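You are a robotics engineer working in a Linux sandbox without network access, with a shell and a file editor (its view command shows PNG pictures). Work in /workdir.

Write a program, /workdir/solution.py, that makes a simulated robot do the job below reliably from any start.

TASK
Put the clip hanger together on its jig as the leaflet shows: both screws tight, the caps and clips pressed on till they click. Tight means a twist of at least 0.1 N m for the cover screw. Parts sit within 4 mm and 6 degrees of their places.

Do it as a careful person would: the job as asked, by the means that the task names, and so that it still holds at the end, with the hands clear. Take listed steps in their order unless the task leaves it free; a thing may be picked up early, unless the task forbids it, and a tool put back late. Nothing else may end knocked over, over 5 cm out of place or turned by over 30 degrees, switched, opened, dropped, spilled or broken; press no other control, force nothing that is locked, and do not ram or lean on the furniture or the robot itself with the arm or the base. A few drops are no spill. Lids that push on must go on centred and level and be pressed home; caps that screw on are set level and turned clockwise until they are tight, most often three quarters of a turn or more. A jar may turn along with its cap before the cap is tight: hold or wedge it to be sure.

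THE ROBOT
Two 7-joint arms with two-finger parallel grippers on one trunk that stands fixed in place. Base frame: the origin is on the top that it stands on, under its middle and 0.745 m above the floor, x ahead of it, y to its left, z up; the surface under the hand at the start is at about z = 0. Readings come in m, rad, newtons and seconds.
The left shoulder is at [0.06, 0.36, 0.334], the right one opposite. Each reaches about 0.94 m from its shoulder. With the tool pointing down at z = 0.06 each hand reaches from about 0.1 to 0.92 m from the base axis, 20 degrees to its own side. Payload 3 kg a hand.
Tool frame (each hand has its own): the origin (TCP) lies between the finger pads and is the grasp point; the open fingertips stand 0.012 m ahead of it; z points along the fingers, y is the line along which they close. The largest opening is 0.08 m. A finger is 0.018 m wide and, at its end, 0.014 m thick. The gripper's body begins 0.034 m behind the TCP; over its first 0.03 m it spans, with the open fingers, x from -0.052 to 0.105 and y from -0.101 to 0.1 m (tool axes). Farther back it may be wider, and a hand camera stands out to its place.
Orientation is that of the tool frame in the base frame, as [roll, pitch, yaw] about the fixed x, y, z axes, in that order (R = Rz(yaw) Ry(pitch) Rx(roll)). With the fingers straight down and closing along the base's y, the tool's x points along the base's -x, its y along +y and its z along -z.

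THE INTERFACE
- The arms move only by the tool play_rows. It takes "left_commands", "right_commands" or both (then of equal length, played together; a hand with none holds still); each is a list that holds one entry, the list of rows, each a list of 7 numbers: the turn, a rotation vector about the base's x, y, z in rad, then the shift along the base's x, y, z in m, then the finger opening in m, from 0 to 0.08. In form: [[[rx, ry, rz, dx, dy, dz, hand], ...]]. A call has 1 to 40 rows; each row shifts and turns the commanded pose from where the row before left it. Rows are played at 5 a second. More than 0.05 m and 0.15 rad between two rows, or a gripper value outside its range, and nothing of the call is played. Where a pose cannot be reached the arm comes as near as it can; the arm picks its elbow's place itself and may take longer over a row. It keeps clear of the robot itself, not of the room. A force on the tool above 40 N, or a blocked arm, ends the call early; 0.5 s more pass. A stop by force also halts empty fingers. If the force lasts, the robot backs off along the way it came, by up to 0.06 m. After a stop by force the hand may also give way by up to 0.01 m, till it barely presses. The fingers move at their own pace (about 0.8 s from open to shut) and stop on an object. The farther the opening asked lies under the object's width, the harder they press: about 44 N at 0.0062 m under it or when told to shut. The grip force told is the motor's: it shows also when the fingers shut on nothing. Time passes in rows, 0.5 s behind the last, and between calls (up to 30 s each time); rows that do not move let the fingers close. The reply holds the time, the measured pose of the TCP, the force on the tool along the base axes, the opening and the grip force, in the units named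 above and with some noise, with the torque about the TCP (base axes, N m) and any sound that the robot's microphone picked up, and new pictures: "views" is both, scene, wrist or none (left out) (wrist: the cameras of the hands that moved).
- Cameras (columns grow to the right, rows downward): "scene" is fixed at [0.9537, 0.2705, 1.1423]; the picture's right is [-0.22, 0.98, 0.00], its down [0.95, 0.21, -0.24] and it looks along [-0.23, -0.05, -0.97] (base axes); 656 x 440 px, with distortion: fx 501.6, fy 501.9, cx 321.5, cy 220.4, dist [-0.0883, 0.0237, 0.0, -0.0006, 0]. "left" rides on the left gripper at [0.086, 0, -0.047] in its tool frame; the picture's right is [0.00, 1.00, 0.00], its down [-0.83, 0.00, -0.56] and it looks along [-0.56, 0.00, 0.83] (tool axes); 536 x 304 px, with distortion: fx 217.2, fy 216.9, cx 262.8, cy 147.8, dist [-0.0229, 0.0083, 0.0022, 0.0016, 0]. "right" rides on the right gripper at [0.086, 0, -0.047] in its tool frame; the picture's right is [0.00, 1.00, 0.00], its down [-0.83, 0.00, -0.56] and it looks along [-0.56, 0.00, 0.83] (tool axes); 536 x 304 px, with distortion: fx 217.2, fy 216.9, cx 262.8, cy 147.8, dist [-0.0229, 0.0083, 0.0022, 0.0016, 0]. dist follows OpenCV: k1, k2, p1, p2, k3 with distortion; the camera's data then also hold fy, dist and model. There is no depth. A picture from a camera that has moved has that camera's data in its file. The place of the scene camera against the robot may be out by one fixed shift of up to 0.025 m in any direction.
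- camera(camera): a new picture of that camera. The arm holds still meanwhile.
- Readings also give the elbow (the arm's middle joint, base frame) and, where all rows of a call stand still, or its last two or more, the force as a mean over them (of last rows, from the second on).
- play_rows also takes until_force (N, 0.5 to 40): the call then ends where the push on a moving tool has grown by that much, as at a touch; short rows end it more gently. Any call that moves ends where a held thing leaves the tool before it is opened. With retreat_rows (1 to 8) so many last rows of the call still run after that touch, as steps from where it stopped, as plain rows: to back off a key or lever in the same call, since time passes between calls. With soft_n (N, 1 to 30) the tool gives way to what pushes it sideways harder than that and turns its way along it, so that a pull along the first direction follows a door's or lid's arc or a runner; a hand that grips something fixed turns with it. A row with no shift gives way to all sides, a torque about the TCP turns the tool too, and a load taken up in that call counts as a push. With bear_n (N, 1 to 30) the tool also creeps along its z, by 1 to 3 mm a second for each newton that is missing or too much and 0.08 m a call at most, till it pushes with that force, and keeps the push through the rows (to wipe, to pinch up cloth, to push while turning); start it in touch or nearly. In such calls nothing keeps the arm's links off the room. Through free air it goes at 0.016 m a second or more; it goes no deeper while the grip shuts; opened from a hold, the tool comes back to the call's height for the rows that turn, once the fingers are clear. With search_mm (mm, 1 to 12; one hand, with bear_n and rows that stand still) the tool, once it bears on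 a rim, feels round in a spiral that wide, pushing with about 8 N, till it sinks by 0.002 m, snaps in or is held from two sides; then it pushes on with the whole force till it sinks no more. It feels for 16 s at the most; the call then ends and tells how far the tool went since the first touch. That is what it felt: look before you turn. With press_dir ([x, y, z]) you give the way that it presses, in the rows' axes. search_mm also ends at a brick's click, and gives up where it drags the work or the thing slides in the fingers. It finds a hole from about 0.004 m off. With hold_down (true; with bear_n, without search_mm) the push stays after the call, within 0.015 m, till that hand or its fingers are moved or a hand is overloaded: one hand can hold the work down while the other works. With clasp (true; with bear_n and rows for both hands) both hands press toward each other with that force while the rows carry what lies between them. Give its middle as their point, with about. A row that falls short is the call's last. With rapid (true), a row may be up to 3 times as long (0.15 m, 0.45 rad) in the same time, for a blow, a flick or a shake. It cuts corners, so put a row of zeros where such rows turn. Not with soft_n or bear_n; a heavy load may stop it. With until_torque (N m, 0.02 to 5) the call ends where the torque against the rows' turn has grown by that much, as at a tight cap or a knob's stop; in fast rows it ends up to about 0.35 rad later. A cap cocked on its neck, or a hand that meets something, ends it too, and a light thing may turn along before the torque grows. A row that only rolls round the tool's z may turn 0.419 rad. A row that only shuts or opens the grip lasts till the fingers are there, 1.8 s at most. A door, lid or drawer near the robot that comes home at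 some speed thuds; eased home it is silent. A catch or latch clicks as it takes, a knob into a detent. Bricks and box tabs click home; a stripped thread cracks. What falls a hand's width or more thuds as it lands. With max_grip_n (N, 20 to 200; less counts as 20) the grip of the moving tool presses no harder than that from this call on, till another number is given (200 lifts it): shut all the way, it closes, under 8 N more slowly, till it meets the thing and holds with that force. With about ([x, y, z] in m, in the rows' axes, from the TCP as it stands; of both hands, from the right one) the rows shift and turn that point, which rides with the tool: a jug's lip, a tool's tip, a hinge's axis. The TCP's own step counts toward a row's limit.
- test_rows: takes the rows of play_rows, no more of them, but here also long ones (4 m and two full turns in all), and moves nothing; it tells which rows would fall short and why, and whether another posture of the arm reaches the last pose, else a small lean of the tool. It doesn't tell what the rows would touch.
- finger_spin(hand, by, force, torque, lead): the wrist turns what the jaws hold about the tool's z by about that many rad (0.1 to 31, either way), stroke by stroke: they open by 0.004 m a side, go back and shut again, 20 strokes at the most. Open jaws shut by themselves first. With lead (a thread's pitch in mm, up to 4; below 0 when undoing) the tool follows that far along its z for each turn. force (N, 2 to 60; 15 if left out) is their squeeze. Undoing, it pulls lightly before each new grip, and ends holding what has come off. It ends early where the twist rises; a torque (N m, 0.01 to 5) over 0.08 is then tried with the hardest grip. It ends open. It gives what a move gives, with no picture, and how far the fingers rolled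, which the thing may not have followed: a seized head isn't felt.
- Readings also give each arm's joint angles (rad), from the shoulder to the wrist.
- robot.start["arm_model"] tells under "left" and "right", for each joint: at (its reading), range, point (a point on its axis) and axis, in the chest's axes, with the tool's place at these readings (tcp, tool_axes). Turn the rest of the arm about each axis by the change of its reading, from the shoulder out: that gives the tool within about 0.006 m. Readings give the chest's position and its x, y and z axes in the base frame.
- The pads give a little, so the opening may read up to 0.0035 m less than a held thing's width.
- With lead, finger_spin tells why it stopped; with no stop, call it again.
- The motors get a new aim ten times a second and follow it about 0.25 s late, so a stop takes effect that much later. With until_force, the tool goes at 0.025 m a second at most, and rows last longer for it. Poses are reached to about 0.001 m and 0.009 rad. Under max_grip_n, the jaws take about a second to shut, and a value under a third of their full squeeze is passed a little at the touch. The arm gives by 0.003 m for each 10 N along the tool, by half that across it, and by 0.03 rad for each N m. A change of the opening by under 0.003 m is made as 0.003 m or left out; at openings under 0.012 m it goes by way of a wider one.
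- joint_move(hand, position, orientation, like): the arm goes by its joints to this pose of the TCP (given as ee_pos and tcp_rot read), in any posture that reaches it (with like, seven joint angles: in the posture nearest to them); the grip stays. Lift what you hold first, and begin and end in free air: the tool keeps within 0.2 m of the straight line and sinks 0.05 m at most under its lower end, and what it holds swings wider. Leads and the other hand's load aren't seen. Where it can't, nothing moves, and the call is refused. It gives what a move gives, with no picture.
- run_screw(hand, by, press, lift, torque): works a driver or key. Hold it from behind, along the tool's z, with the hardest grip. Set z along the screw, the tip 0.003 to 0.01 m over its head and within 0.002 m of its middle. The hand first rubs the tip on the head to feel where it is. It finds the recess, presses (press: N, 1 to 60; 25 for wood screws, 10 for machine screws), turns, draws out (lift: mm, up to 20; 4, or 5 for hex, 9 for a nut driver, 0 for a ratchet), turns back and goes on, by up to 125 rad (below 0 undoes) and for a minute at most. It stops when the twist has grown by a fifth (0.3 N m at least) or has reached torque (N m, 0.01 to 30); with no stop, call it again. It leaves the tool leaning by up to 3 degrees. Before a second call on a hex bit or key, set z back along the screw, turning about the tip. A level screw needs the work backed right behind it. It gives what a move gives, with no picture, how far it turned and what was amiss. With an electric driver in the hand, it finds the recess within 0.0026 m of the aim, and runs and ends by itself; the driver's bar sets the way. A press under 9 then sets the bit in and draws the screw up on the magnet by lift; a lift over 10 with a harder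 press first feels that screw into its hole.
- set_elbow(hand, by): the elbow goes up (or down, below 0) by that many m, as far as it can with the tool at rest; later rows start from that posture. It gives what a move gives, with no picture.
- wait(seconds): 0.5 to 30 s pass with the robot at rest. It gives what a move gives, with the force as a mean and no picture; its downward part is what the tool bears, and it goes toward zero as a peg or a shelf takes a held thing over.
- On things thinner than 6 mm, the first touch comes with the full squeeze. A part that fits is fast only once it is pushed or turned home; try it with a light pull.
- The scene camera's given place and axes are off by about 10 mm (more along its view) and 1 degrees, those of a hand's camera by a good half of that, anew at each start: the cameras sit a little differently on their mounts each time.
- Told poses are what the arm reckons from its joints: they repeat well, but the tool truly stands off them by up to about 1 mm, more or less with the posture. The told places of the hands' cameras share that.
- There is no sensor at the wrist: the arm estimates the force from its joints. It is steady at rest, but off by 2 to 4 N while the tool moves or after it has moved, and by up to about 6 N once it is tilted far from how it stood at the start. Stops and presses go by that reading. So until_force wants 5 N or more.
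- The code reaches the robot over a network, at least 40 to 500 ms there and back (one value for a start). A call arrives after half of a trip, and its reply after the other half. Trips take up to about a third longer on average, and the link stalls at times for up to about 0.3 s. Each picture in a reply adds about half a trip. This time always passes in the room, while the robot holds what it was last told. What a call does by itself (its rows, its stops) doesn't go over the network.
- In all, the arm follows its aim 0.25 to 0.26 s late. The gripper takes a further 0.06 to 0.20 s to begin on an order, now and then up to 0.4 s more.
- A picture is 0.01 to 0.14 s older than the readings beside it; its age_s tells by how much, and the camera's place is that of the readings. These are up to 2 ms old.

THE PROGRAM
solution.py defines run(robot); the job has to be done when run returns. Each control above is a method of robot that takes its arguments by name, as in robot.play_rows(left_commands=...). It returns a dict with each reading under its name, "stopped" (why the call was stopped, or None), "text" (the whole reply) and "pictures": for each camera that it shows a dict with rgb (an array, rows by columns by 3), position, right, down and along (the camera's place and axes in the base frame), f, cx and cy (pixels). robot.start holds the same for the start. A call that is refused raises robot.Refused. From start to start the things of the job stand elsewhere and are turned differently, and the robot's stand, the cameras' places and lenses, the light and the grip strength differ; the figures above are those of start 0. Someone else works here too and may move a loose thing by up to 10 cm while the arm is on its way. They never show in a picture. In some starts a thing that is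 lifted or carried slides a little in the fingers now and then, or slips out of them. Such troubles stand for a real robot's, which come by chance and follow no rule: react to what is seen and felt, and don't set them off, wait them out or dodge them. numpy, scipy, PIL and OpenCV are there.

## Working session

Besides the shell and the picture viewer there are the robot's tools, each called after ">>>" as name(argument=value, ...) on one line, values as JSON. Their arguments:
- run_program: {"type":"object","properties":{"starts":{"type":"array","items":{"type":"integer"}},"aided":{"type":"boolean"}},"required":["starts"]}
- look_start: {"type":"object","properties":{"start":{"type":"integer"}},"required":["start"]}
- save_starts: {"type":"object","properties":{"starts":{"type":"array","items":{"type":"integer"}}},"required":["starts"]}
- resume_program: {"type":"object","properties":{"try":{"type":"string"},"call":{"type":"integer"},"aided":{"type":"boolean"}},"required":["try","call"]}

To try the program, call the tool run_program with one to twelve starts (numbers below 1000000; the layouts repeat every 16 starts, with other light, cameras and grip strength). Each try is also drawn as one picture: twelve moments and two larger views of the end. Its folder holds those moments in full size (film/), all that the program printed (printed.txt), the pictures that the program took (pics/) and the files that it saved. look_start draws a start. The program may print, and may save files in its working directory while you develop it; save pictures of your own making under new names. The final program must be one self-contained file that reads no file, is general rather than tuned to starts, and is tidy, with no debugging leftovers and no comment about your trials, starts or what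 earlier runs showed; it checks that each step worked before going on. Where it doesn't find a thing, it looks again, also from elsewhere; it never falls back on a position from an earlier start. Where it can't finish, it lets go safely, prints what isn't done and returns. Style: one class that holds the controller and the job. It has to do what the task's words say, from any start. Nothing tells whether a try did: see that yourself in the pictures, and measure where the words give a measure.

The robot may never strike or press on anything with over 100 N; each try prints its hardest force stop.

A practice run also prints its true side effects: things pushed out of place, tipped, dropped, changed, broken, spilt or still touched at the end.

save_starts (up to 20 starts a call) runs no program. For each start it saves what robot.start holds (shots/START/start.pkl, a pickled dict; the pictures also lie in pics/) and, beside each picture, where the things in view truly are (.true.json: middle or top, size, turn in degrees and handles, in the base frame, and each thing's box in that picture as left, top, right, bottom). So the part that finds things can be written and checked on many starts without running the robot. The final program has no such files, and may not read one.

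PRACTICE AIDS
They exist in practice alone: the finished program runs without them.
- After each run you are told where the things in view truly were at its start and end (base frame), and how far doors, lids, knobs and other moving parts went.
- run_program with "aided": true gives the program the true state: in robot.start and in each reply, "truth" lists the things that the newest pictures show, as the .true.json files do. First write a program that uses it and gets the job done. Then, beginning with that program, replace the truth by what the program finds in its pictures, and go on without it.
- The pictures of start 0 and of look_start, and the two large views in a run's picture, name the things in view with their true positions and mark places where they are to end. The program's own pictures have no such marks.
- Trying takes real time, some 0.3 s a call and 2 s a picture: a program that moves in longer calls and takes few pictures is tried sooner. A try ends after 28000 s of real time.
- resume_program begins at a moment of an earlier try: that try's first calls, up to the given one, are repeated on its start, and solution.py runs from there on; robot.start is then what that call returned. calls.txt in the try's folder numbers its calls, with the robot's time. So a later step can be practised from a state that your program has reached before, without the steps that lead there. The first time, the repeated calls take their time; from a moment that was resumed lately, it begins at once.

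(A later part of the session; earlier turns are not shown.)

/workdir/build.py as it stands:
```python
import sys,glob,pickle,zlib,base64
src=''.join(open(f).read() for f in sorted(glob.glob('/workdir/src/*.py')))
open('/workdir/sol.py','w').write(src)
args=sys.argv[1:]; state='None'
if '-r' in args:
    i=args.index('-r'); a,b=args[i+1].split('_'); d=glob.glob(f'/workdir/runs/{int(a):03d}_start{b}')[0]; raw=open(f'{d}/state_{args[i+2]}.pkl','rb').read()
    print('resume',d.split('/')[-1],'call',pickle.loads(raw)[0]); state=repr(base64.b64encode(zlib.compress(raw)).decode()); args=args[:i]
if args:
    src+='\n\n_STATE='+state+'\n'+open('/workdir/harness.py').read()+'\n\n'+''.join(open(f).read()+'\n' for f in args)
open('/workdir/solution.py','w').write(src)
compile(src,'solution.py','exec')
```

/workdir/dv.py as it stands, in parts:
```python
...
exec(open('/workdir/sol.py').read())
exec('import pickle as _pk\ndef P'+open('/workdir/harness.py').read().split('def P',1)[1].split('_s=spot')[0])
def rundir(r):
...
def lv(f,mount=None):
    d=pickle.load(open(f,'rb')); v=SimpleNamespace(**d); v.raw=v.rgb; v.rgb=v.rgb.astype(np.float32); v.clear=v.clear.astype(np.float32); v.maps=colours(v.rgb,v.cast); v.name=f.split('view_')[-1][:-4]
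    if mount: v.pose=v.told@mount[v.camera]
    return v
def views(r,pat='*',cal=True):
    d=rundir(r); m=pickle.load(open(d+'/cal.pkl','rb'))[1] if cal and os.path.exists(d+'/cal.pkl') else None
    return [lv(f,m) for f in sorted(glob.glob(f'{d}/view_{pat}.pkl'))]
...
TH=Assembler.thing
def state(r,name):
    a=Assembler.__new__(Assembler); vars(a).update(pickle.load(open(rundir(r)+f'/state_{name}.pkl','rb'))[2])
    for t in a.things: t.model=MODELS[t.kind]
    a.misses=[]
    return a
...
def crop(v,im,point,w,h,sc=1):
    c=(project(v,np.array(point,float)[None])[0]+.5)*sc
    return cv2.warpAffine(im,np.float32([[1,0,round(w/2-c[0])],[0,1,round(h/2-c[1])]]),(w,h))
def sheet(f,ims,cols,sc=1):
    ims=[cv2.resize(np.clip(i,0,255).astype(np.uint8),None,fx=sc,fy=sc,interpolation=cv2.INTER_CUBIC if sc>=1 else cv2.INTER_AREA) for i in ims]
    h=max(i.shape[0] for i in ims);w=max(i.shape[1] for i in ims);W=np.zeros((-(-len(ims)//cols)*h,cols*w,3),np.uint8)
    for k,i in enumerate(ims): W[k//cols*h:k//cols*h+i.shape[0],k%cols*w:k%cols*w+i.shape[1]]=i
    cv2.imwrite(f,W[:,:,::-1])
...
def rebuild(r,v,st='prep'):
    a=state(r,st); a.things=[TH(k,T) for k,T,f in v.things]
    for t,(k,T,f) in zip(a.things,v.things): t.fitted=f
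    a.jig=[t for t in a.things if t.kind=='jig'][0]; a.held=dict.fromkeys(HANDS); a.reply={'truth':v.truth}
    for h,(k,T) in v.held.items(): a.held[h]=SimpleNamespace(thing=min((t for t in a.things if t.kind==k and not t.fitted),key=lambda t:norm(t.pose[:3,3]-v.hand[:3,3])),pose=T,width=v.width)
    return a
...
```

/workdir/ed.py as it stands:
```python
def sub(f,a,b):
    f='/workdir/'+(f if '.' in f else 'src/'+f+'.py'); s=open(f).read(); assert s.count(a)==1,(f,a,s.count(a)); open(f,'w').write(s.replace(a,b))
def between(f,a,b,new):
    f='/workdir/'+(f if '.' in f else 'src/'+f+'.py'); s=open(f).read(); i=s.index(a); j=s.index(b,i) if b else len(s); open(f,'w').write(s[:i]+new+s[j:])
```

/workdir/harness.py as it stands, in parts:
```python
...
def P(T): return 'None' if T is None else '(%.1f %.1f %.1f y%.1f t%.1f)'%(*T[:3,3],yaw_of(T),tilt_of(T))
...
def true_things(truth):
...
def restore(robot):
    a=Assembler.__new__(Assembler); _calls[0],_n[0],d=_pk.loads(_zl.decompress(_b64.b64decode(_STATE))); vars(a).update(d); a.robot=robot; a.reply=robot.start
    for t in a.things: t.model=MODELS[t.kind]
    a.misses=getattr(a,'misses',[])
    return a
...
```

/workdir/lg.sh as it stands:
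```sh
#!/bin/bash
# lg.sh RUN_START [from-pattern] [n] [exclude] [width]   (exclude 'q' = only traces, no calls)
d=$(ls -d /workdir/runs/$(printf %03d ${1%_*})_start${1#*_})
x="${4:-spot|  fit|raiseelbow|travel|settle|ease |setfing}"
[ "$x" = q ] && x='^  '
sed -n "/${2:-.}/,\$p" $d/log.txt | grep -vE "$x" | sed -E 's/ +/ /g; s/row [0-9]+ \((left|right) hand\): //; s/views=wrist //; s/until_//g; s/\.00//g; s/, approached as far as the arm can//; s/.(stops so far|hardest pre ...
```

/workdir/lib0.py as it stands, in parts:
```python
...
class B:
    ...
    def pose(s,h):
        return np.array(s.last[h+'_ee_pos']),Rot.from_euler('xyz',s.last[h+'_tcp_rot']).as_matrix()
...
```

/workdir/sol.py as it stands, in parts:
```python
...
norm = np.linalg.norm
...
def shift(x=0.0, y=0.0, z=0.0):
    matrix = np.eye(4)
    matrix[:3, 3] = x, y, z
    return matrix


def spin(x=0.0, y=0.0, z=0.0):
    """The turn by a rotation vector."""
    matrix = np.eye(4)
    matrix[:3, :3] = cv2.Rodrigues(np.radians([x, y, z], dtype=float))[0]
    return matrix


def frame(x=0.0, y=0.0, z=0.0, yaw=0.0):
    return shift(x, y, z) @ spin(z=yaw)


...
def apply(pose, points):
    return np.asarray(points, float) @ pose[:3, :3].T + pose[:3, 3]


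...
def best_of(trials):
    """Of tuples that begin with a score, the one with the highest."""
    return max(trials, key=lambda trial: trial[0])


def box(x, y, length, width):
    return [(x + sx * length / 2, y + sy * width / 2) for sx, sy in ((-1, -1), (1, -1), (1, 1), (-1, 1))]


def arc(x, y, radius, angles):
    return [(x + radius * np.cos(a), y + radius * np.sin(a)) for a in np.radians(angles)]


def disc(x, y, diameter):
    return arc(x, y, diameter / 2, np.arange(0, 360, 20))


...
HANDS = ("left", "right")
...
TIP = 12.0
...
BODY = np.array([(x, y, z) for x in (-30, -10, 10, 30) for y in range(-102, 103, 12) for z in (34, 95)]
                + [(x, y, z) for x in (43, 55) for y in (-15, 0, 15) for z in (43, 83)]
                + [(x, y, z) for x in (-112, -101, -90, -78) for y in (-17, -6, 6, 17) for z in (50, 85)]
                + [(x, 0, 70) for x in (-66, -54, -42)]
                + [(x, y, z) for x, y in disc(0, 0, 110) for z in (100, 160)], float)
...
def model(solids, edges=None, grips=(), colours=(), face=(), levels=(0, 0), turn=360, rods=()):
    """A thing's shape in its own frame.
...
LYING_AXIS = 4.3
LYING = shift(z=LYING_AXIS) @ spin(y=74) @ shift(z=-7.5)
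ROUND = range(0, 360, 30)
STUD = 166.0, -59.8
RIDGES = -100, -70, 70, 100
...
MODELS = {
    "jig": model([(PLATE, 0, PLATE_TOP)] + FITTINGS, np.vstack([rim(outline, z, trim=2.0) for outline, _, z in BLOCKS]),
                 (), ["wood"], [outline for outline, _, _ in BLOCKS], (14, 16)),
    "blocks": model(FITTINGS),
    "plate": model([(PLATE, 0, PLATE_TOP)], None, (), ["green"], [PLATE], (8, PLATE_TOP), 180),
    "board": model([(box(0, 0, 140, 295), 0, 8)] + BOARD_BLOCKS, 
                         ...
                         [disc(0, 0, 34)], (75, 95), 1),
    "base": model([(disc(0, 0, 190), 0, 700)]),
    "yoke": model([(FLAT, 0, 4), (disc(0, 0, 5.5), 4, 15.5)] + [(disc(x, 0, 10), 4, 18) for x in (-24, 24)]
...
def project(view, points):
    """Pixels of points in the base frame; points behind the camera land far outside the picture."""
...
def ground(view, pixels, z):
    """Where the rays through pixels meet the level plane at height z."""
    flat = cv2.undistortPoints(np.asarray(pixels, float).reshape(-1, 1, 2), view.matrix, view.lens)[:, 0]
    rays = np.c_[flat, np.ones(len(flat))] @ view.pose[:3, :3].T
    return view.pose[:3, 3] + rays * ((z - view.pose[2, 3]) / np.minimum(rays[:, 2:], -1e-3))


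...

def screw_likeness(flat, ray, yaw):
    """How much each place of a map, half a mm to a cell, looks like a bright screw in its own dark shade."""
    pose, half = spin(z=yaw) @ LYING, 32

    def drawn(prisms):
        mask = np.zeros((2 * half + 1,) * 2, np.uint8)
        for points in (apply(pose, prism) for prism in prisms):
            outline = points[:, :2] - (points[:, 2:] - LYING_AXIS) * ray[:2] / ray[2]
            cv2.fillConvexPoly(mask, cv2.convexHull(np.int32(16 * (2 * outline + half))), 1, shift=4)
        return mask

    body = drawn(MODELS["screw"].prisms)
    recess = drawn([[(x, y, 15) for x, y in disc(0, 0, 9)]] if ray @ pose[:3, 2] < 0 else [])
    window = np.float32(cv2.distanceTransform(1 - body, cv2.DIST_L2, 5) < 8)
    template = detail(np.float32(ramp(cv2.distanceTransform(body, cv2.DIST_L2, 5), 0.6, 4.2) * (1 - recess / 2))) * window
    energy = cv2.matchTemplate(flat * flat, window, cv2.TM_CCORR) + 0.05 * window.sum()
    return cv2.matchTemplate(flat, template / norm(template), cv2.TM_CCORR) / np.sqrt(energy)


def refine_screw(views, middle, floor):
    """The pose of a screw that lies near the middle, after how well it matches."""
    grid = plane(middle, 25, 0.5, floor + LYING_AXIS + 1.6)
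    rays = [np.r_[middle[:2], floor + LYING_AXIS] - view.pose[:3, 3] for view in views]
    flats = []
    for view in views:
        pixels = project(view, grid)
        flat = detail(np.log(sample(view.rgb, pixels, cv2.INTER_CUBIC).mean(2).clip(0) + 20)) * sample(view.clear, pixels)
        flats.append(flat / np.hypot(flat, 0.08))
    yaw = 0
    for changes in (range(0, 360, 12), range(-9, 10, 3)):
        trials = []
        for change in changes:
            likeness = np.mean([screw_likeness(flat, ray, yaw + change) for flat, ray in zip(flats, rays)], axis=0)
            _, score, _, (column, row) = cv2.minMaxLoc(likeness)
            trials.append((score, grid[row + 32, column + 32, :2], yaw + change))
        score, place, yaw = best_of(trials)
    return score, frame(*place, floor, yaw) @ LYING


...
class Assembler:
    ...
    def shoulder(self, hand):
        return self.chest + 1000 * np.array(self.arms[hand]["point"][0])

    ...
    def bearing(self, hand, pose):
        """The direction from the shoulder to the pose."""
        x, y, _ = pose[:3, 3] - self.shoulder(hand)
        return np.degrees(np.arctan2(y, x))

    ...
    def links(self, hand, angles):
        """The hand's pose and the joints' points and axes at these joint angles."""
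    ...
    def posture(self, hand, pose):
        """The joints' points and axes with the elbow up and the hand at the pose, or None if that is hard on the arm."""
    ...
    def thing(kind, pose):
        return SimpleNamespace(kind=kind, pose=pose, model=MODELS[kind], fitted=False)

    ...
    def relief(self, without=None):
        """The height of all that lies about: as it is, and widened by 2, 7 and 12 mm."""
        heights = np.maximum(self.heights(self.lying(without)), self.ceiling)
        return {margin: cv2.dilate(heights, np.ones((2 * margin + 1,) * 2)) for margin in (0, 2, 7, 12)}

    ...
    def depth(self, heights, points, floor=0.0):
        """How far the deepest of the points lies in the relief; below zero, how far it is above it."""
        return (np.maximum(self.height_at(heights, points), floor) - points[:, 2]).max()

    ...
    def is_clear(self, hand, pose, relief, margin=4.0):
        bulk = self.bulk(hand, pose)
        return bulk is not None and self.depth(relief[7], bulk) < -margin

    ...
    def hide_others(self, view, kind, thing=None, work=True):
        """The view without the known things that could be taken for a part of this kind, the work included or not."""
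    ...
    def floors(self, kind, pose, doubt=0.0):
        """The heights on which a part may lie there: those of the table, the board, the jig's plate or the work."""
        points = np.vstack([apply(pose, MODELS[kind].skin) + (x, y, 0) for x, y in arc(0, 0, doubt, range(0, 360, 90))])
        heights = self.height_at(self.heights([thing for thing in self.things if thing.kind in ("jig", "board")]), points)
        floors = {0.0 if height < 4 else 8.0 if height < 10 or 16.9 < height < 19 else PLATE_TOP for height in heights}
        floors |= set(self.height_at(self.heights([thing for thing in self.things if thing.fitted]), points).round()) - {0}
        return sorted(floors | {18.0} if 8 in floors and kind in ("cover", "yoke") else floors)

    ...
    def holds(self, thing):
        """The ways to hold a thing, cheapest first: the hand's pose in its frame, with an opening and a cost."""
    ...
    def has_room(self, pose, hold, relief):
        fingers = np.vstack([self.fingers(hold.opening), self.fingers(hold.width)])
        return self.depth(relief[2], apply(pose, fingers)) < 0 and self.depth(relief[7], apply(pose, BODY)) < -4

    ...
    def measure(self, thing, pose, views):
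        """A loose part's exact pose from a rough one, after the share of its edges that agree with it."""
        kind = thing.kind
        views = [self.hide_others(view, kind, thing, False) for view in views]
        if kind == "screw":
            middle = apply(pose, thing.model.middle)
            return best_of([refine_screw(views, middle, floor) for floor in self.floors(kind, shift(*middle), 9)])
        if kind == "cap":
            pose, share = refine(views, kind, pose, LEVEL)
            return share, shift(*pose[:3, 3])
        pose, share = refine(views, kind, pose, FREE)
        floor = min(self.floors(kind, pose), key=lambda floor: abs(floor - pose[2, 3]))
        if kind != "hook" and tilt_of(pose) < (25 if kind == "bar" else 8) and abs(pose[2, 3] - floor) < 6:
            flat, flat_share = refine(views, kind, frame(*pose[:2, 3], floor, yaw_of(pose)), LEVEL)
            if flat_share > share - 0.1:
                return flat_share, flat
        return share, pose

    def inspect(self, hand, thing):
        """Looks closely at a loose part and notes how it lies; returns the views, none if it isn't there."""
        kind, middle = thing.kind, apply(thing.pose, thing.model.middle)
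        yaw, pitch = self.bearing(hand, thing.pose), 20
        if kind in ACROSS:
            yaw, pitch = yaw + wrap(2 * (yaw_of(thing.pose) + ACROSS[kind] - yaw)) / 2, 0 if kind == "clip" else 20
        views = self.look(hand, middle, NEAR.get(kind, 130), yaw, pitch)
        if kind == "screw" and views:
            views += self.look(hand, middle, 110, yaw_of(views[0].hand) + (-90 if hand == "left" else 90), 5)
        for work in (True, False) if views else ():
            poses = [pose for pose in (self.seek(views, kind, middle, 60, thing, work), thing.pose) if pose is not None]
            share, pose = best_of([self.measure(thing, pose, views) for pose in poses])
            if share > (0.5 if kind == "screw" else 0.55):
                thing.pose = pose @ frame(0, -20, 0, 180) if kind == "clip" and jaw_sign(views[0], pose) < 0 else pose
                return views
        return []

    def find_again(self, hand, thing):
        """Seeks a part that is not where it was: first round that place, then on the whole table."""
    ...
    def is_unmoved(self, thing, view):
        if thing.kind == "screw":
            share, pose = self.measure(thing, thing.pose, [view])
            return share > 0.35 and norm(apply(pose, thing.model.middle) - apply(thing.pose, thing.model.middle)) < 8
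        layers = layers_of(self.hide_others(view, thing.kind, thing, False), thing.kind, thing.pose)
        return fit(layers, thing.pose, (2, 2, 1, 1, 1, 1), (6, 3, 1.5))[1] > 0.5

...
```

View /workdir/v/a.png

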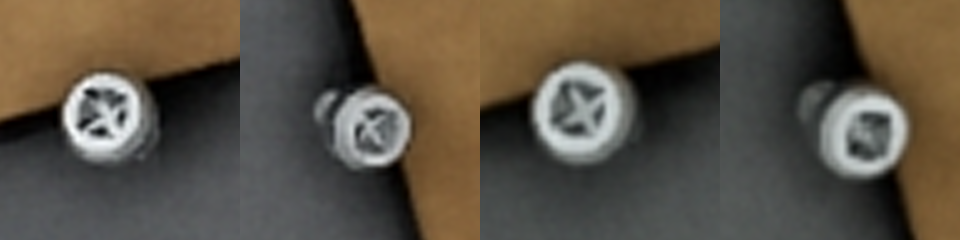

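```bash
cd /workdir && cat > e1.py <<'E'
from ed import *
sub('b_models','''LYING = shift(z=LYING_AXIS) @ spin(y=74) @ shift(z=-7.5)
''','''LYING = shift(z=LYING_AXIS) @ spin(y=74) @ shift(z=-7.5)
PROPPED = shift(z=7.6) @ spin(y=29) @ shift(z=-7.5)
''')
sub('d_vision','''def screw_likeness(flat, ray, yaw):''','''def screw_likeness(flat, ray, pose):''')
sub('d_vision','''    pose, half = spin(z=yaw) @ LYING, 32
''','''    half = 32
''')
sub('d_vision','''def refine_screw(views, middle, floor):
    """The pose of a screw that lies near the middle, after how well it matches."""''','''def refine_screw(views, middle, floor, rest):
    """The pose of a screw that rests so near the middle, after how well it matches."""''')
sub('d_vision','''            likeness = np.mean([screw_likeness(flat, ray, yaw + change) for flat, ray in zip(flats, rays)], axis=0)
''','''            pose = spin(z=yaw + change) @ rest
            likeness = np.mean([screw_likeness(flat, ray, pose) for flat, ray in zip(flats, rays)], axis=0)
''')
sub('d_vision','return score, frame(*place, floor, yaw) @ LYING','return score, frame(*place, floor, yaw) @ rest')
sub('h_pick','''            return best_of([refine_screw(views, middle, floor) for floor in self.floors(kind, shift(*middle), 9)])
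''','''            return best_of([refine_screw(views, middle, floor, rest) for rest in (LYING, PROPPED)
                            for floor in self.floors(kind, shift(*middle), 9)])
''')
E
python3 e1.py; python3 build.py; cat > t37.py <<'E'
exec(open('dv.py').read())
for d in sorted(glob.glob('runs/04[56]_*')):
    r=d[6:8]+'_'+d.split('start')[1]; fs=sorted(glob.glob(d+'/view_*inspect.pkl')); o=[]
    for f,g in zip(fs,fs[1:]):
        if int(g.split('view_')[1][:3])-int(f.split('view_')[1][:3])!=1: continue
        vs=[lv(f),lv(g)]; a=rebuild(r,vs[0]); c=ground(vs[0],[vs[0].matrix[:2,2]],6)[0]
        th=[t for t in a.things if t.kind=='screw' and not t.fitted and norm(apply(t.pose,t.model.middle)-c)<15]
        if not th: continue
        th=th[0]; vs=[a.hide_others(v,'screw',th,False) for v in vs]
        tr=[x for x in true_things(vs[0].truth) if x[0]=='screw' and norm(x[2]-c)<20]
        m=tr[0][2] if tr else c
        s=[best_of([refine_screw(vs,m+(2,2,0),fl,rest) for fl in a.floors('screw',shift(*m),9)]) for rest in(LYING,PROPPED)]
        o.append('%s%.2f/%.2f'%('' if tr else 'none:',s[0][0],s[1][0])+(' %s %s'%(P(s[1][1]),(apply(s[1][1],(0,0,7.5))-m).round(1)) if tr and tr[0][3]['tilt']<60 else ''))
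        if len(o)>5: break
    print(r,*o)
E
python3 t37.py
```

```text
45_239 0.75/0.42 0.74/0.45 0.55/0.45 0.65/0.42
45_240 0.58/0.39 0.60/0.42 0.72/0.40 0.71/0.41 0.72/0.45 0.77/0.50
45_241 0.72/0.41 0.76/0.45 0.65/0.36 0.63/0.36 0.65/0.37 0.65/0.38
45_242 0.49/0.40 0.60/0.38 0.70/0.42 0.50/0.40 0.70/0.38 0.74/0.47
45_243 0.66/0.42 0.72/0.44 0.67/0.45 0.70/0.46 0.69/0.48 0.67/0.47
45_244 0.76/0.48 0.64/0.46 0.66/0.42 0.76/0.47 0.60/0.44
45_245 0.76/0.37 0.72/0.39 0.73/0.37 0.72/0.44
45_247 0.69/0.40 0.72/0.39 0.74/0.46 0.75/0.45
45_248 0.70/0.38 0.76/0.43 0.67/0.41 0.71/0.42 0.72/0.40
45_250 0.74/0.37 0.63/0.41 0.64/0.30 0.71/0.38
45_251 0.73/0.44 0.70/0.40 0.76/0.43 0.70/0.35 0.76/0.45 0.67/0.45
45_252 0.62/0.39 0.75/0.42 0.67/0.36
46_246 0.40/0.66 (751.1 -220.2 1.0 y177.0 t29.0) [ 0.5 -1.  -0.4] 0.38/0.56 (751.1 -220.2 1.0 y177.0 t29.0) [ 0.5 -1.  -0.4] 0.63/0.38
46_249 0.65/0.34 0.32/0.18 0.68/0.36
46_262 0.39/0.69 (750.1 -220.0 1.0 y180.0 t29.0) [-0.5 -1.  -0.4] 0.36/0.53 (742.1 -213.5 1.0 y-75.0 t29.0) [-4.   2.  -0.4] 0.71/0.39
```

```bash
cd /workdir && cat sim.py; ./lg.sh 45_242 "STEP screw1" 16 q 200 | sed 's/ y0.0 t74.0//g'; ./lg.sh 45_241 "STEP screw2" 24 q 200 | grep -E "pick|inspect"
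```

```text
# plans the whole job offline on true layouts
exec(open('dv.py').read())
import re,json,multiprocessing as mp
def world(n):
    s=pickle.load(open(f'shots/{n}/start.pkl','rb'))
    class R: start=s
    a=Assembler(R); a.ceiling=0; seen={}
    for f in glob.glob(f'shots/{n}/pics/*.true.json'):
        j=json.load(open(f)); j=j['things'] if isinstance(j,dict) else j
        for t in j: seen[t['name'],tuple(np.round(t['centre'],2))]=t
    for k,T,p,t in true_things(list(seen.values())):
        if k=='screw': T=frame(*p[:2],8*(p[2]>8),t['yaw'])@LYING
        if k=='leaflet': T[2,3]=0
        if k=='hook': T[2,3]=max(T[2,3],0)+.5
        if k=='cap': T=shift(*T[:3,3])
        if k in PARTS and k!='screw' and T[2,3]<1.5 and k!='hook': T[2,3]=0
        a.things.append(TH(k,T))
    a.jig=TH('jig',frame(415,20,0,90) if n%16==9 else frame(665,170,0,90)); a.things.append(a.jig)
    return a
def job(n):
    a=world(n); out=[]
    a.inspect=lambda h,t:[1]
    def pick(h,t,hold,v): a.held[h]=SimpleNamespace(thing=t,width=hold.width,pose=inv(hold.pose)); out.append(h[0]+('%d'%tilt_of(t.pose@hold.pose) if tilt_of(t.pose@hold.pose)>2 else '')); return True
    def put(h,pose): a.held[h].thing.pose=pose; a.held[h]=None
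    def survey(): raise RuntimeError('unseen')
    a.pick,a.put_down,a.survey=pick,put,survey
    for name,part in STEPS:
        if not part: continue
        kind,side,_=part; out.append(' '+kind[:2]+':'); t0=time.time()
        try:
            place=a.place_of(kind,side); seats=[place@spin(z=y) for y in range(0,360,max(MODELS[kind].turn,30))]
            h,seat=a.take(kind,seats); t=a.held[h].thing; a.held[h]=None
        except RuntimeError as e:
            lo=[t for t in a.things if t.kind==kind and not t.fitted]
            out.append('?' if not lo else 'FAIL'+P(lo[0].pose)); seat=place
            t=lo[0] if lo else TH(kind,place)
            if not lo: a.things.append(t)
        t.pose=seat@shift(z=-5*(kind=='screw')); t.fitted=True
        if time.time()-t0>10: out.append('(%ds)'%(time.time()-t0))
    return '%d %s'%(n,''.join(out))
if __name__=='__main__' and sys.argv[0]=='sim.py':
    ns=[int(x) for x in sys.argv[1:]] or sorted(int(d.split('/')[1]) for d in glob.glob('shots/*'))
    with mp.Pool(4) as p:
        for s in p.imap(job,ns):
            if sys.argv[1:] or 'FAIL' in s or 's)' in s or max(len(re.sub(r'\d','',x)) for x in s.split())>5: print(s[:330],flush=True)
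STEP screw1
seek [v66 v67] screw [ 821.7 -158.6 4.3] 60 screw(814.5 -158.6 2.2) True -> (814.5 -156.6 2.2) 
measure screw(814.5 -158.6 2.2) (814.5 -156.6 2.2) [v66 v67] -> [0.47 (818.2 -147.5 2.2 y-66.0 t74.0)] err [ 0.2 -0.1 0.3] yaw -0.0 tilt 74
measure screw(814.5 -158.6 2.2) (814.5 -158.6 2.2) [v66 v67] -> [0.48 (818.6 -146.8 2.2 y-69.0 t74.0)] err [0.2 0.4 0.3] yaw 0.0 tilt 74
seek [v66 v67] screw [ 821.7 -158.6 4.3] 60 screw(814.5 -158.6 2.2) False -> (814.5 -156.6 2.2) 
measure screw(814.5 -158.6 2.2) (814.5 -156.6 2.2) [v66 v67] -> [0.47 (818.2 -147.5 2.2 y-66.0 t74.0)] err [ 0.2 -0.1 0.3] yaw -0.0 tilt 74
measure screw(814.5 -158.6 2.2) (814.5 -158.6 2.2) [v66 v67] -> [0.48 (818.6 -146.8 2.2 y-69.0 t74.0)] err [0.2 0.4 0.3] yaw 0.0 tilt 74
inspect right screw(814.5 -158.6 2.2) -> [] 
seek [v68] screw [ 821.7 -158.6 4.3] 200 screw(814.5 -158.6 2.2) -> (814.5 -158.6 2.2) 
find_again right screw(814.5 -158.6 2.2) -> None 
seek [v69 v70] screw [ 821.7 -158.6 4.3] 60 screw(814.5 -158.6 2.2) True -> (814.5 -156.6 2.2) 
measure screw(814.5 -158.6 2.2) (814.5 -156.6 2.2) [v69 v70] -> [0.50 (819.1 -147.3 2.2 y-69.0 t74.0)] err [ 0.7 -0.1 0.3] yaw 0.0 tilt 74
measure screw(814.5 -158.6 2.2) (814.5 -158.6 2.2) [v69 v70] -> [0.51 (817.9 -147.1 2.2 y-63.0 t74.0)] err [0.2 0.4 0.3] yaw -0.0 tilt 74
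inspect right screw(817.9 -147.1 2.2 y-63.0 t74.0) -> [v69 v70] 
measure screw(817.9 -147.1 2.2 y-63.0 t74.0) (817.9 -147.1 2.2 y-63.0 t74.0) [v71] -> [0.44 (823.6 -160.0 2.2 y24.0 t74.0)] err [ 9.2 -3.1 0.3] yaw 0.0 tilt 74
pick right screw(817.9 -147.1 2.2 y-63.0 t74.0) {pose=(-8.8 2.5 11.5 y66.8 t79.2) opening=31 cost=4.07} [v69 v70] -> False 
inspect right screw(806.6 -195.8 10.2 y111.0 t74.0) -> [v72 v73] 
pick right screw(806.6 -195.8 10.2 y111.0 t74.0) {pose=(-7.4 0.0 21.6 y0.0 t29.0) opening=25 cost=0.57} [v72 v73] -> False 
inspect right screw(806.6 -195.8 10.2 y111.0 t74.0) -> [v75 v76] 
pick right screw(806.6 -195.8 10.2 y111.0 t74.0) {pose=(-7.1 0.0 12.6 y0.0 t74.0) opening=25 cost=1.57} [v75 v76] -> False 
inspect right screw(806.6 -195.8 10.2 y111.0 t74.0) -> [v78 v79] 
pick right screw(806.6 -195.8 10.2 y111.0 t74.0) {pose=(-7.1 0.0 12.6 y180.0 t74.0) opening=25 cost=1.57} [v78 v79] -> False 
inspect right screw(806.6 -195.8 10.2 y111.0 t74.0) -> [v81 v82] 
```

```bash
cd /workdir && ./lg.sh 45_241 "STEP screw2" 70 "spot|  fit|raiseelbow|travel|settle|seek|look|park" 150 | grep -vE "^inspect|inspect r" | sed 's/measure screw([^)]*) ([^)]*)/m/' | head -36; cat > t37.py <<'E'
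exec(open('dv.py').read())
ims=[]
for r,ns,p in(('45_242',(66,67,71),(821.7,-158.6,4)),('45_241',(72,73,74),(803,-189,12))):
  for n in ns:
    v=views(r,'%03d*'%n)[0]; ims.append(crop(v,cv2.resize(v.raw,None,fx=4,fy=4,interpolation=cv2.INTER_CUBIC),p,300,240,4))
sheet('v/a.png',ims,3)
E
python3 t37.py
```

```text
STEP screw2
m [v72 v73] -> [0.44 (806.6 -194.3 10.2 y111.0 t74.0)] err [1. 1.4 0.3] yaw 0.
m [v72 v73] -> [0.65 (806.6 -195.8 10.2 y111.0 t74.0)] err [ 1. -0.1 0.3] yaw
 #424 956s pick r (798.5 -177.9 69.5 y111.2 t44.6) w24.4 F [ 1. 2. -2.] q-0.1/403 
m [v74] -> [0.63 (806.1 -194.8 2.2 y111.0 t74.0)] err [ 0.5 0.9 -7.7] yaw
pick right screw(806.6 -195.8 10.2 y111.0 t74.0) {pose=(-7.4 0.0 21.6 y0.0 t29.0) opening=25 cost=0.57} [v72 v73] -> False 
m [v75 v76] -> [0.50 (805.8 -195.0 10.2 y105.0 t74.0)] err [1. 0.9 0.3] yaw 
m [v75 v76] -> [0.64 (806.6 -195.8 10.2 y111.0 t74.0)] err [ 1. -0.1 0.3]
 #435 976s pick r (803.5 -185.9 65.6 y110.8 t0.1) w25.1 F [1. 1. 1.] q0.3/419 
m [v77] -> [0.58 (803.8 -188.0 2.2 y117.0 t74.0)] err [-2.5 7.4 -7.7] yaw
pick right screw(806.6 -195.8 10.2 y111.0 t74.0) {pose=(-7.1 0.0 12.6 y0.0 t74.0) opening=25 cost=1.57} [v75 v76] -> False 
m [v78 v79] -> [0.51 (806.6 -194.8 10.2 y111.0 t74.0)] err [1. 0.9 0.3] yaw 
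m [v78 v79] -> [0.66 (806.6 -195.8 10.2 y111.0 t74.0)] err [ 1. -0.1 0.3]
 #450 1004s pick r (803.1 -187.1 65.8 y-68.8 t0.3) w24.9 F [0. 1. 0.] q-0.2/421 
m [v80] -> [0.59 (807.3 -202.0 2.2 y105.0 t74.0)] err [ 2.5 -6.1 -7.7] ya
pick right screw(806.6 -195.8 10.2 y111.0 t74.0) {pose=(-7.1 0.0 12.6 y180.0 t74.0) opening=25 cost=1.57} [v78 v79] -> False 
m [v81 v82] -> [0.64 (806.6 -195.8 10.2 y111.0 t74.0)] err [ 1. -0.1 0.3] ya
m [v81 v82] -> [0.66 (806.6 -195.8 10.2 y111.0 t74.0)] err [ 1. -0.1 0.3]
 #461 1025s pick r (800.3 -179.4 69.6 y111.1 t45.0) w24.9 F [1. 1. 0.] q-0.1/403 
m [v83] -> [0.62 (806.4 -195.7 10.2 y114.0 t74.0)] err [ 0.5 -0.1 0.3] ya
m [v81 v82 v83] -> [0.64 (806.6 -195.8 10.2 y111.0 t74.0)] err [ 1. -0.1 
 #462 1026s pick r (800.5 -180.4 54.2 y111.0 t45.0) w24.9 F [ 1. 1. -0.] q-0.1/392 
 #463 1028s pick r f=8 (799.6 -177.6 22.9 y110.8 t45.1) w24.9 F [ 1. 1. -0.] q-0.1/369 
 #464 1030s setfingers r (799.6 -177.5 22.9 y110.8 t45.1) w9.5 F [ 2. 1. -1.] q-0.1/369 
pick right screw(806.6 -195.8 10.2 y111.0 t74.0) {pose=(-7.4 0.0 21.6 y0.0 t29.0) opening=25 cost=2.07} [v81 v82] -> True 
 #467 1044s putdown r f=6 (506.4 -83.6 15.2 y30.1 t44.9) w9.2 F [3. 0. 5.] q-0.0/466 TOUCH 
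 #468 1044s ease r (506.6 -83.6 17.3 y30.1 t44.9) w9.2 F [3. 1. 4.] q-0.0/467 
 #469 1045s setfingers r (506.6 -83.5 17.2 y30.0 t45.1) w17.4 F [3. 1. 4.] q-0.0/465 
 #470 1047s letgo r (505.9 -83.5 47.3 y30.0 t45.0) w17.4 F [3. 1. 3.] q-0.0/485 
put_down right (489.3 -93.5 2.2 y29.9 t74.0) -> None 
ferry right [(666.3 146.6 29.2 y89.6 t0.0) (666.3 146.6 29.2 y119.6 t0.0) (666.3 146.6 29.2 y149.6 t0.0) (666.3 146.6 29.2 y179.6 t0.0) (666.3 146.6 2
 #476 1064s inspect l (520.4 -114.6 34.8 y-46.3 t10.3) w80.1 F [ 0. -2. -1.] q0.1/480 
 #481 1071s inspect l (474.8 -108.3 49.1 y-136.2 t4.8) w80.1 F [ 1. -2. 1.] q0.1/531 
m [v84 v85] -> [0.68 (489.9 -94.2 2.2 y33.0 t74.0)] err [ 1. -0.2 0.3] yaw 0.0 t
m [v84 v85] -> [0.68 (489.9 -94.2 2.2 y33.0 t74.0)] err [ 1. -0.2 0.3] yaw 0.0 
 #487 1082s pick l (497.2 -88.7 58.2 y33.0 t0.5) w24.6 F [ 1. -2. 0.] q-0.2/536 
```

View /workdir/v/a.png

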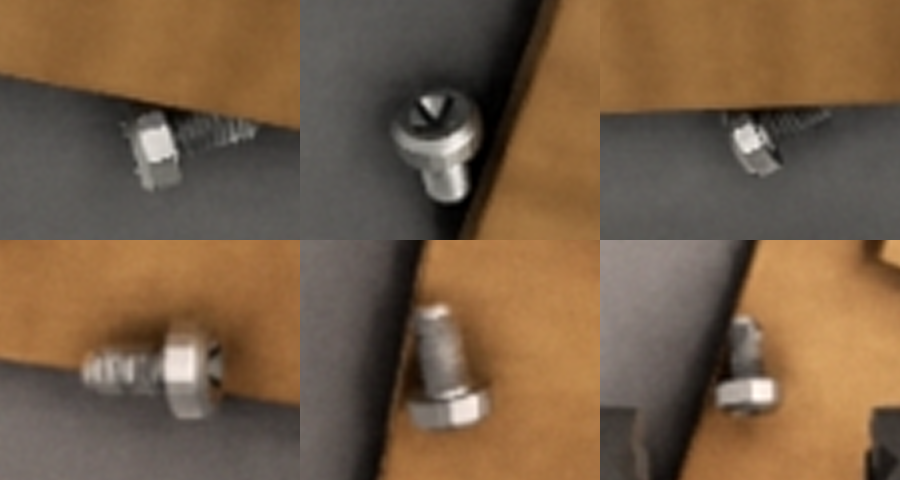

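```bash
cd /workdir && cat > e1.py <<'E'
from ed import *
sub('h_pick','''            return share > 0.35 and norm(apply(pose, thing.model.middle) - apply(thing.pose, thing.model.middle)) < 8
''','''            seen, noted = (project(view, apply(each, thing.model.middle)) for each in (pose, thing.pose))
            return share > 0.3 and norm(seen - noted) < 15
''')
sub('h_pick','''        yaw, pitch = self.bearing(hand, thing.pose), 20
''','''        yaw, pitch = self.bearing(hand, thing.pose) + 110 * thing.unseen, 20
''')
sub('h_pick','''            if share > (0.5 if kind == "screw" else 0.55):''','''            if share > (0.46 if kind == "screw" else 0.55):''')
sub('h_pick','''                return views
        return []
''','''                return views
        thing.unseen += 1
        return []
''')
sub('f_plan','model=MODELS[kind], fitted=False)','model=MODELS[kind], fitted=False, unseen=0)')
sub('harness.py',"    for t in a.things: t.model=MODELS[t.kind]\n","    for t in a.things: t.model=MODELS[t.kind]; t.unseen=getattr(t,'unseen',0)\n")
sub('dv.py',"    for t in a.things: t.model=MODELS[t.kind]\n","    for t in a.things: t.model=MODELS[t.kind]; t.unseen=0\n")
sub('sim.py',"        if k=='screw': T=frame(*p[:2],8*(p[2]>8),t['yaw'])@LYING\n","        if k=='screw': T=frame(*p[:2],8*(p[2]>8),t['yaw'])@LYING if t['tilt']>50 else frame(*p[:2],0,177)@PROPPED\n")
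E
python3 e1.py; python3 build.py; cat > t38.py <<'E'
exec(open('dv.py').read())
a=state('45_242','prep'); a.things=[t for t in a.things if t.kind in('board','jig')]; rel=a.relief(); b=a.things[1].pose if a.things[1].kind=='board' else a.things[0].pose
for name,edge in(('board',b@frame(70,0)),('jig',a.jig.pose@frame(195,-40))):
  for g in(0,2,4,7):
    o=''
    for yaw in range(0,360,15):
        T=spin(z=yaw)@LYING; x=g-apply(T,MODELS['screw'].skin)[:,0].min(); th=TH('screw',edge@shift(x)@T)
        c=[h.cost for h in a.holds(th) if a.has_room(th.pose@h.pose,h,rel)]
        o+='%d'%min(c) if c else '.'
    print(name,g,o)
E
python3 t38.py; python3 sim.py 6
```

```text
board 0 003.....4.3...3.4.....30
board 2 003.4.3.4.3.2.3.4.3.4.30
board 4 001.4.3.342.2.253.3.4.20
board 7 00033.2333231323332.3300
jig 0 0.3.....4.3...3.4.....3.
jig 2 013.4.3.4.3.2.3.4.3.4.31
jig 4 002.4.3.362.2.2.3.3.4.20
jig 7 00133.2433231323342.3310
6  yo:rl ho:l ri:l le:l co:l sc:r45l45 sc:rr45l10l45(44s) ba:l ca:l ca:l10l cl:l cl:l
```

```bash
cd /workdir && ls shots/9/pics; cat > t37.py <<'E'
exec(open('dv.py').read())
a=state('46_249','prep')
im=cv2.imread(glob.glob('shots/9/pics/*scene.png')[0])[:,:,::-1]
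vs=views('46_249','*survey')
v=min(vs,key=lambda v:norm(project(v,np.array([[167,211,7.]]))[0]-(268,152)))
sheet('v/a.png',[im[:,60:600],v.raw],2)
np.set_printoptions(precision=3)
for h in HANDS: print({k:np.round(a.arms[h][k],3).tolist() for k in('range','at')})
print([(t.kind,P(t.pose)) for t in a.things])
E
python3 t37.py
```

```text
000_left.json
000_left.png
000_left.true.json
000_right.json
000_right.png
000_right.true.json
000_scene.json
000_scene.png
000_scene.true.json
{'range': [[-2.862, 2.862], [-1.728, 1.728], [-2.862, 2.862], [0.105, 3.037], [-2.862, 2.862], [-0.576, 3.124], [-3.648, 2.077]], 'at': [0.14, -0.247, 0.122, 2.319, 0.034, 1.069, 0.241]}
{'range': [[-2.862, 2.862], [-1.728, 1.728], [-2.862, 2.862], [0.105, 3.037], [-2.862, 2.862], [-0.576, 3.124], [-3.648, 2.077]], 'at': [0.146, -0.119, 0.084, 2.452, 0.014, 0.809, 0.22]}
[('base', '(60.0 359.9 0.0 y0.0 t0.0)'), ('base', '(60.0 -360.1 0.0 y0.0 t0.0)'), ('jig', '(414.4 20.1 0.0 y90.0 t0.0)'), ('leaflet', '(288.4 -57.9 0.0 y90.0 t0.0)'), ('screwdriver', '(204.5 472.8 0.0 y0.0 t0.0)'), ('board', '(377.9 -400.3 -0.0 y73.8 t0.0)'), ('yoke', '(461.2 -383.1 8.0 y162.7 t0.0)'), ('cover', '(312.0 -339.3 18.0 y164.7 t0.0)'), ('right arm', '(374.2 277.2 0.0 y11.9 t0.0)'), ('left arm', '(340.5 -216.6 0.0 y153.1 t0.0)'), ('bar', '(412.2 373.5 0.0 y180.0 t0.0)'), ('hook', '(267.8 -487.2 8.0 y-35.1 t0.0)'), ('cap', '(278.1 541.9 0.0 y0.0 t0.0)'), ('cap', '(539.1 102.9 0.0 y0.0 t0.0)'), ('clip', '(465.5 545.5 0.0 y165.0 t0.0)'), ('clip', '(159.6 216.1 0.0 y45.0 t0.0)'), ('screw', '(364.3 -433.7 10.2 y0.0 t74.0)'), ('screw', '(562.2 -338.9 2.2 y0.0 t74.0)')]
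```

View /workdir/v/a.png

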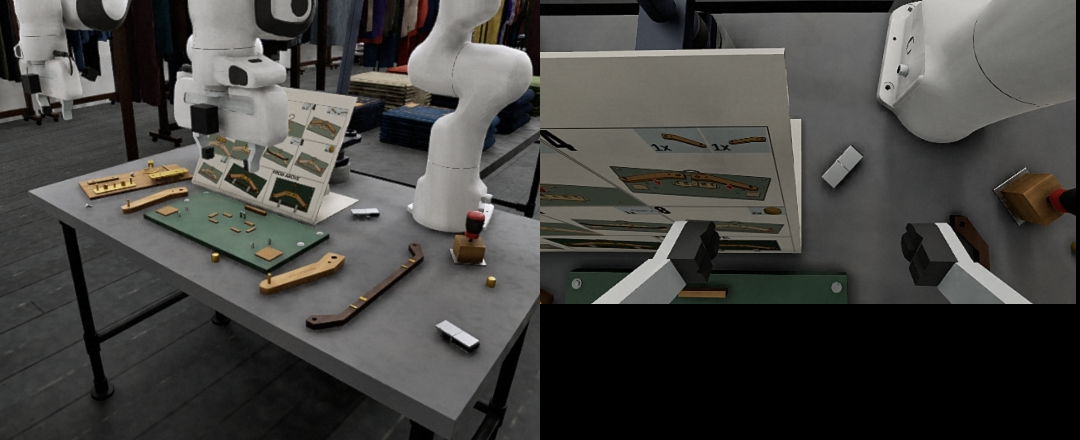

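```bash
cd /workdir && cat > t39.py <<'E'
exec(open('dv.py').read())
a=state('46_249','prep'); rng=np.random.default_rng(int(sys.argv[2]))
leaf=[t for t in a.things if t.kind=='leaflet'][0]
pts=[apply(leaf.pose,[(x,y,z) for x in range(-210,211,7) for y in range(-4,160,4) for z in (min(268,10+1.73*y),)]+[(x,y,z) for x in(-210,210) for y in range(0,200,7) for z in np.arange(0,min(268,10+1.73*y) if y<160 else 10,7)])]
for h in HANDS:
    s=a.shoulder(h)
    pts.append(np.array([(s[0]+np.interp(z,(0,30,140,400),(75,72,58,60))*c,s[1]+np.interp(z,(0,30,140,400),(95,90,58,60))*d,z) for z in range(0,400,8) for c,d in arc(0,0,1,range(0,360,8))]))
tree=cKDTree(np.vstack(pts)); ltree=cKDTree(pts[0])
def ik(h,pose,q,fix):
    free=[i for i in range(7) if i not in fix]
    for _ in range(30):
        now,points,axes=a.links(h,q)
        e=np.r_[(pose[:3,3]-now[:3,3])/300,cv2.Rodrigues(pose[:3,:3]@now[:3,:3].T)[0].ravel()]
        if norm(e)<.002:
            lo,hi=np.array(a.arms[h]['range']).T
            return (q,points,axes) if np.all(np.minimum(q-lo,hi-q)>.1) else None
        J=np.c_[np.cross(axes,now[:3,3]-points)/300,axes].T[:,free]; st=J.T@np.linalg.solve(J@J.T+1e-4*np.eye(6),e); q[free]+=st*min(1,.5/abs(st).max())
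def clearance(h,pose,joints,axes):
    back=axes[4]*np.sign(axes[4]@(joints[3]-joints[4])); inward=axes[5]*a.arms[h]['axis'][0][2]
    balls=[(apply(pose,(0,0,207)),55),(joints[4],65)]+[(joints[4]+al*back+asd*inward,r) for al in range(0,331,30) for asd,r in((0,58),(np.interp(al,(120,270),(82,10)),50))]
    c=np.array([b[0] for b in balls]); r=np.array([b[1] for b in balls]); B=apply(pose,BODY)
    return min((tree.query(c)[0]-r).min(),tree.query(B)[0].min(),B[:,2].min()+10)
h=sys.argv[1]; out=[]; t0=time.time(); sign=a.arms[h]['axis'][0][2]
while time.time()-t0<200:
    yaw=rng.uniform(-180,180); lean=rng.uniform(-50,50); roll=rng.uniform(-15,15)*(rng.random()<.4); s=rng.uniform(-20,20)
    pose=shift(167-s*.707,209+s*.707,5)@spin(z=yaw)@spin(y=lean)@spin(x=roll)@shift(z=12); B=apply(pose,BODY)
    if B[:,2].min()<5 or tree.query(B)[0].min()<8: continue
    for k in range(4):
        b=a.bearing(h,pose); q3=0 if k<2 else rng.uniform(-1.5,1.5)
        r=ik(h,pose,np.array([np.radians(sign*b),.7,q3,2.4,rng.uniform(-2.5,2.5)*(k>0),.4,rng.uniform(-3,2)]),[2])
        if r: out.append((clearance(h,pose,*r[1:]),yaw,lean,roll,s,r[0]))
out.sort(key=lambda o:-o[0]); print(h,len(out))
for name,f in(('any',lambda o:1),('noroll',lambda o:o[3]==0),('q3=0',lambda o:o[5][2]==0),('q3=0 noroll',lambda o:o[5][2]==0 and o[3]==0),('q5<1.5',lambda o:abs(o[5][4])<1.5)):
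    for o in [o for o in out if f(o)][:3]: print(name,'%.0f yaw %.0f lean %.0f roll %.0f s %.0f'%o[:5],o[5].round(2))
E
python3 t39.py left 1 > o1 & python3 t39.py right 1 > o2; wait; cat o1 o2
```

```text
left 381
any 17 yaw -91 lean -8 roll 0 s 10 [-0.08  0.36  0.56  2.93 -2.71  0.16  1.57]
any 16 yaw -92 lean -25 roll -13 s -16 [-0.33  0.45  0.95  2.93  2.07  0.15 -3.17]
any 16 yaw -92 lean -5 roll 0 s 18 [ 0.23  0.32  0.38  2.91 -2.75  0.12  1.73]
noroll 17 yaw -91 lean -8 roll 0 s 10 [-0.08  0.36  0.56  2.93 -2.71  0.16  1.57]
noroll 16 yaw -92 lean -5 roll 0 s 18 [ 0.23  0.32  0.38  2.91 -2.75  0.12  1.73]
noroll 15 yaw -91 lean -4 roll 0 s 17 [ 0.12  0.33  0.43  2.93 -2.62  0.14  1.56]
q3=0 15 yaw -97 lean -3 roll -15 s 20 [ 0.44  0.44  0.    2.8  -2.4  -0.18  1.13]
q3=0 11 yaw -96 lean 1 roll -0 s 20 [ 0.72  0.3   0.    2.88 -2.6   0.04  1.64]
q3=0 10 yaw -99 lean 2 roll -0 s 20 [ 0.7   0.3   0.    2.89 -2.55  0.04  1.53]
q3=0 noroll 11 yaw -96 lean 1 roll -0 s 20 [ 0.72  0.3   0.    2.88 -2.6   0.04  1.64]
q3=0 noroll 10 yaw -99 lean 2 roll -0 s 20 [ 0.7   0.3   0.    2.89 -2.55  0.04  1.53]
q3=0 noroll 10 yaw -93 lean 1 roll 0 s 14 [ 0.76  0.31  0.    2.85 -2.71  0.02  1.85]
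right 6535
any 9 yaw -98 lean -25 roll -13 s -18 [ 1.31  0.81  0.    1.67  0.19  1.13 -3.34]
any 9 yaw -98 lean -25 roll -13 s -18 [ 1.31  0.81  0.    1.67  0.19  1.13 -3.34]
any 8 yaw 84 lean -3 roll -14 s 20 [ 2.44  1.09 -0.95  1.98  1.03  0.67 -0.54]
noroll -3 yaw 147 lean 17 roll -0 s 20 [ 2.41  1.16 -1.    1.85  0.89  0.91 -1.56]
noroll -4 yaw -88 lean -28 roll -0 s -17 [ 1.13  0.86  0.31  1.63 -0.35  1.2  -3.14]
noroll -4 yaw -88 lean -29 roll 0 s -8 [ 1.18  0.87  0.27  1.59 -0.33  1.22 -3.15]
q3=0 9 yaw -98 lean -25 roll -13 s -18 [ 1.31  0.81  0.    1.67  0.19  1.13 -3.34]
q3=0 9 yaw -98 lean -25 roll -13 s -18 [ 1.31  0.81  0.    1.67  0.19  1.13 -3.34]
q3=0 8 yaw -104 lean -27 roll -11 s -20 [ 1.3   0.82  0.    1.65  0.19  1.15 -3.25]
q3=0 noroll -5 yaw -107 lean -27 roll 0 s -19 [ 1.35  0.81  0.    1.67  0.04  1.13 -3.09]
q3=0 noroll -5 yaw -107 lean -27 roll 0 s -19 [ 1.35  0.81  0.    1.67  0.04  1.13 -3.09]
q3=0 noroll -7 yaw -105 lean -26 roll -0 s -20 [ 1.35  0.81  0.    1.68  0.02  1.11 -3.11]
q5<1.5 9 yaw -98 lean -25 roll -13 s -18 [ 1.31  0.81  0.    1.67  0.19  1.13 -3.34]
q5<1.5 9 yaw -98 lean -25 roll -13 s -18 [ 1.31  0.81  0.    1.67  0.19  1.13 -3.34]
q5<1.5 8 yaw 84 lean -3 roll -14 s 20 [ 2.44  1.09 -0.95  1.98  1.03  0.67 -0.54]
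```

```bash
cd /workdir && cat > e1.py <<'E'
from ed import *
sub('b_models','''"base": model([(disc(0, 0, 190), 0, 700)]),''','''"base": model([(box(-65, 0, 180, 200), 0, 35), (disc(0, 0, 160), 0, 50), (disc(0, 0, 140), 0, 700)]),''')
E
python3 e1.py; python3 build.py; cat > t40.py <<'E'
exec(open('t39.py').read().split('h=sys.argv[1]')[0].replace('int(sys.argv[2])','1'))
th=[t for t in a.things if t.kind=='clip'][1]; rel=a.relief(th); out=[]
for s in(-15,0,15):
 top=np.r_[apply(th.pose,(0,-10+s,14))]
 for lean in(0,20,30,40,45,50,55):
  for yaw in range(0,360,5):
    for side in(-1,1):
        pose=shift(*top)@spin(z=yaw)@spin(y=lean)@shift(-9,side*47,TIP)
        if tree.query(apply(pose,BODY))[0].min()<3: continue
        for h in HANDS:
            p=a.posture(h,pose)
            if p: out.append((round(clearance(h,pose,*p)),s,lean,yaw,side,h,a.is_clear(h,pose,rel),round(a.depth(rel[7],apply(pose,BODY)))))
out.sort(reverse=True)
for o in out[:14]: print(o)
E
python3 t40.py
```

```text
(18, 15, 55, 60, -1, 'right', np.False_, -8)
(16, 15, 55, 10, 1, 'right', np.True_, -8)
(15, 15, 55, 65, -1, 'right', np.False_, -8)
(15, 15, 55, 55, -1, 'right', np.False_, -4)
(15, 0, 55, 65, -1, 'right', np.False_, -8)
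(15, -15, 55, 70, -1, 'right', np.False_, 3)
(14, 15, 55, 5, 1, 'right', np.True_, -8)
(14, 15, 50, 10, 1, 'right', np.True_, -14)
(14, 15, 50, 5, 1, 'right', np.True_, -14)
(14, 15, 45, 5, 1, 'right', np.True_, -20)
(13, 15, 55, 0, 1, 'right', np.True_, -8)
(13, 15, 55, 0, 1, 'left', np.True_, -8)
(13, 15, 50, 65, -1, 'right', np.False_, -14)
(13, 15, 50, 0, 1, 'right', np.True_, -14)
```

```bash
cd /workdir && echo "print([o[:6] for o in out if o[6]])" >> t40.py && python3 t40.py | tail -1 | sed 's/[,'"'"']//g'
```

```text
[(16 15 55 10 1 right) (14 15 55 5 1 right) (14 15 50 10 1 right) (14 15 50 5 1 right) (14 15 45 5 1 right) (13 15 55 0 1 right) (13 15 55 0 1 left) (13 15 50 0 1 right) (13 15 45 0 1 right) (13 15 40 5 1 right) (13 15 40 0 1 right)]
```

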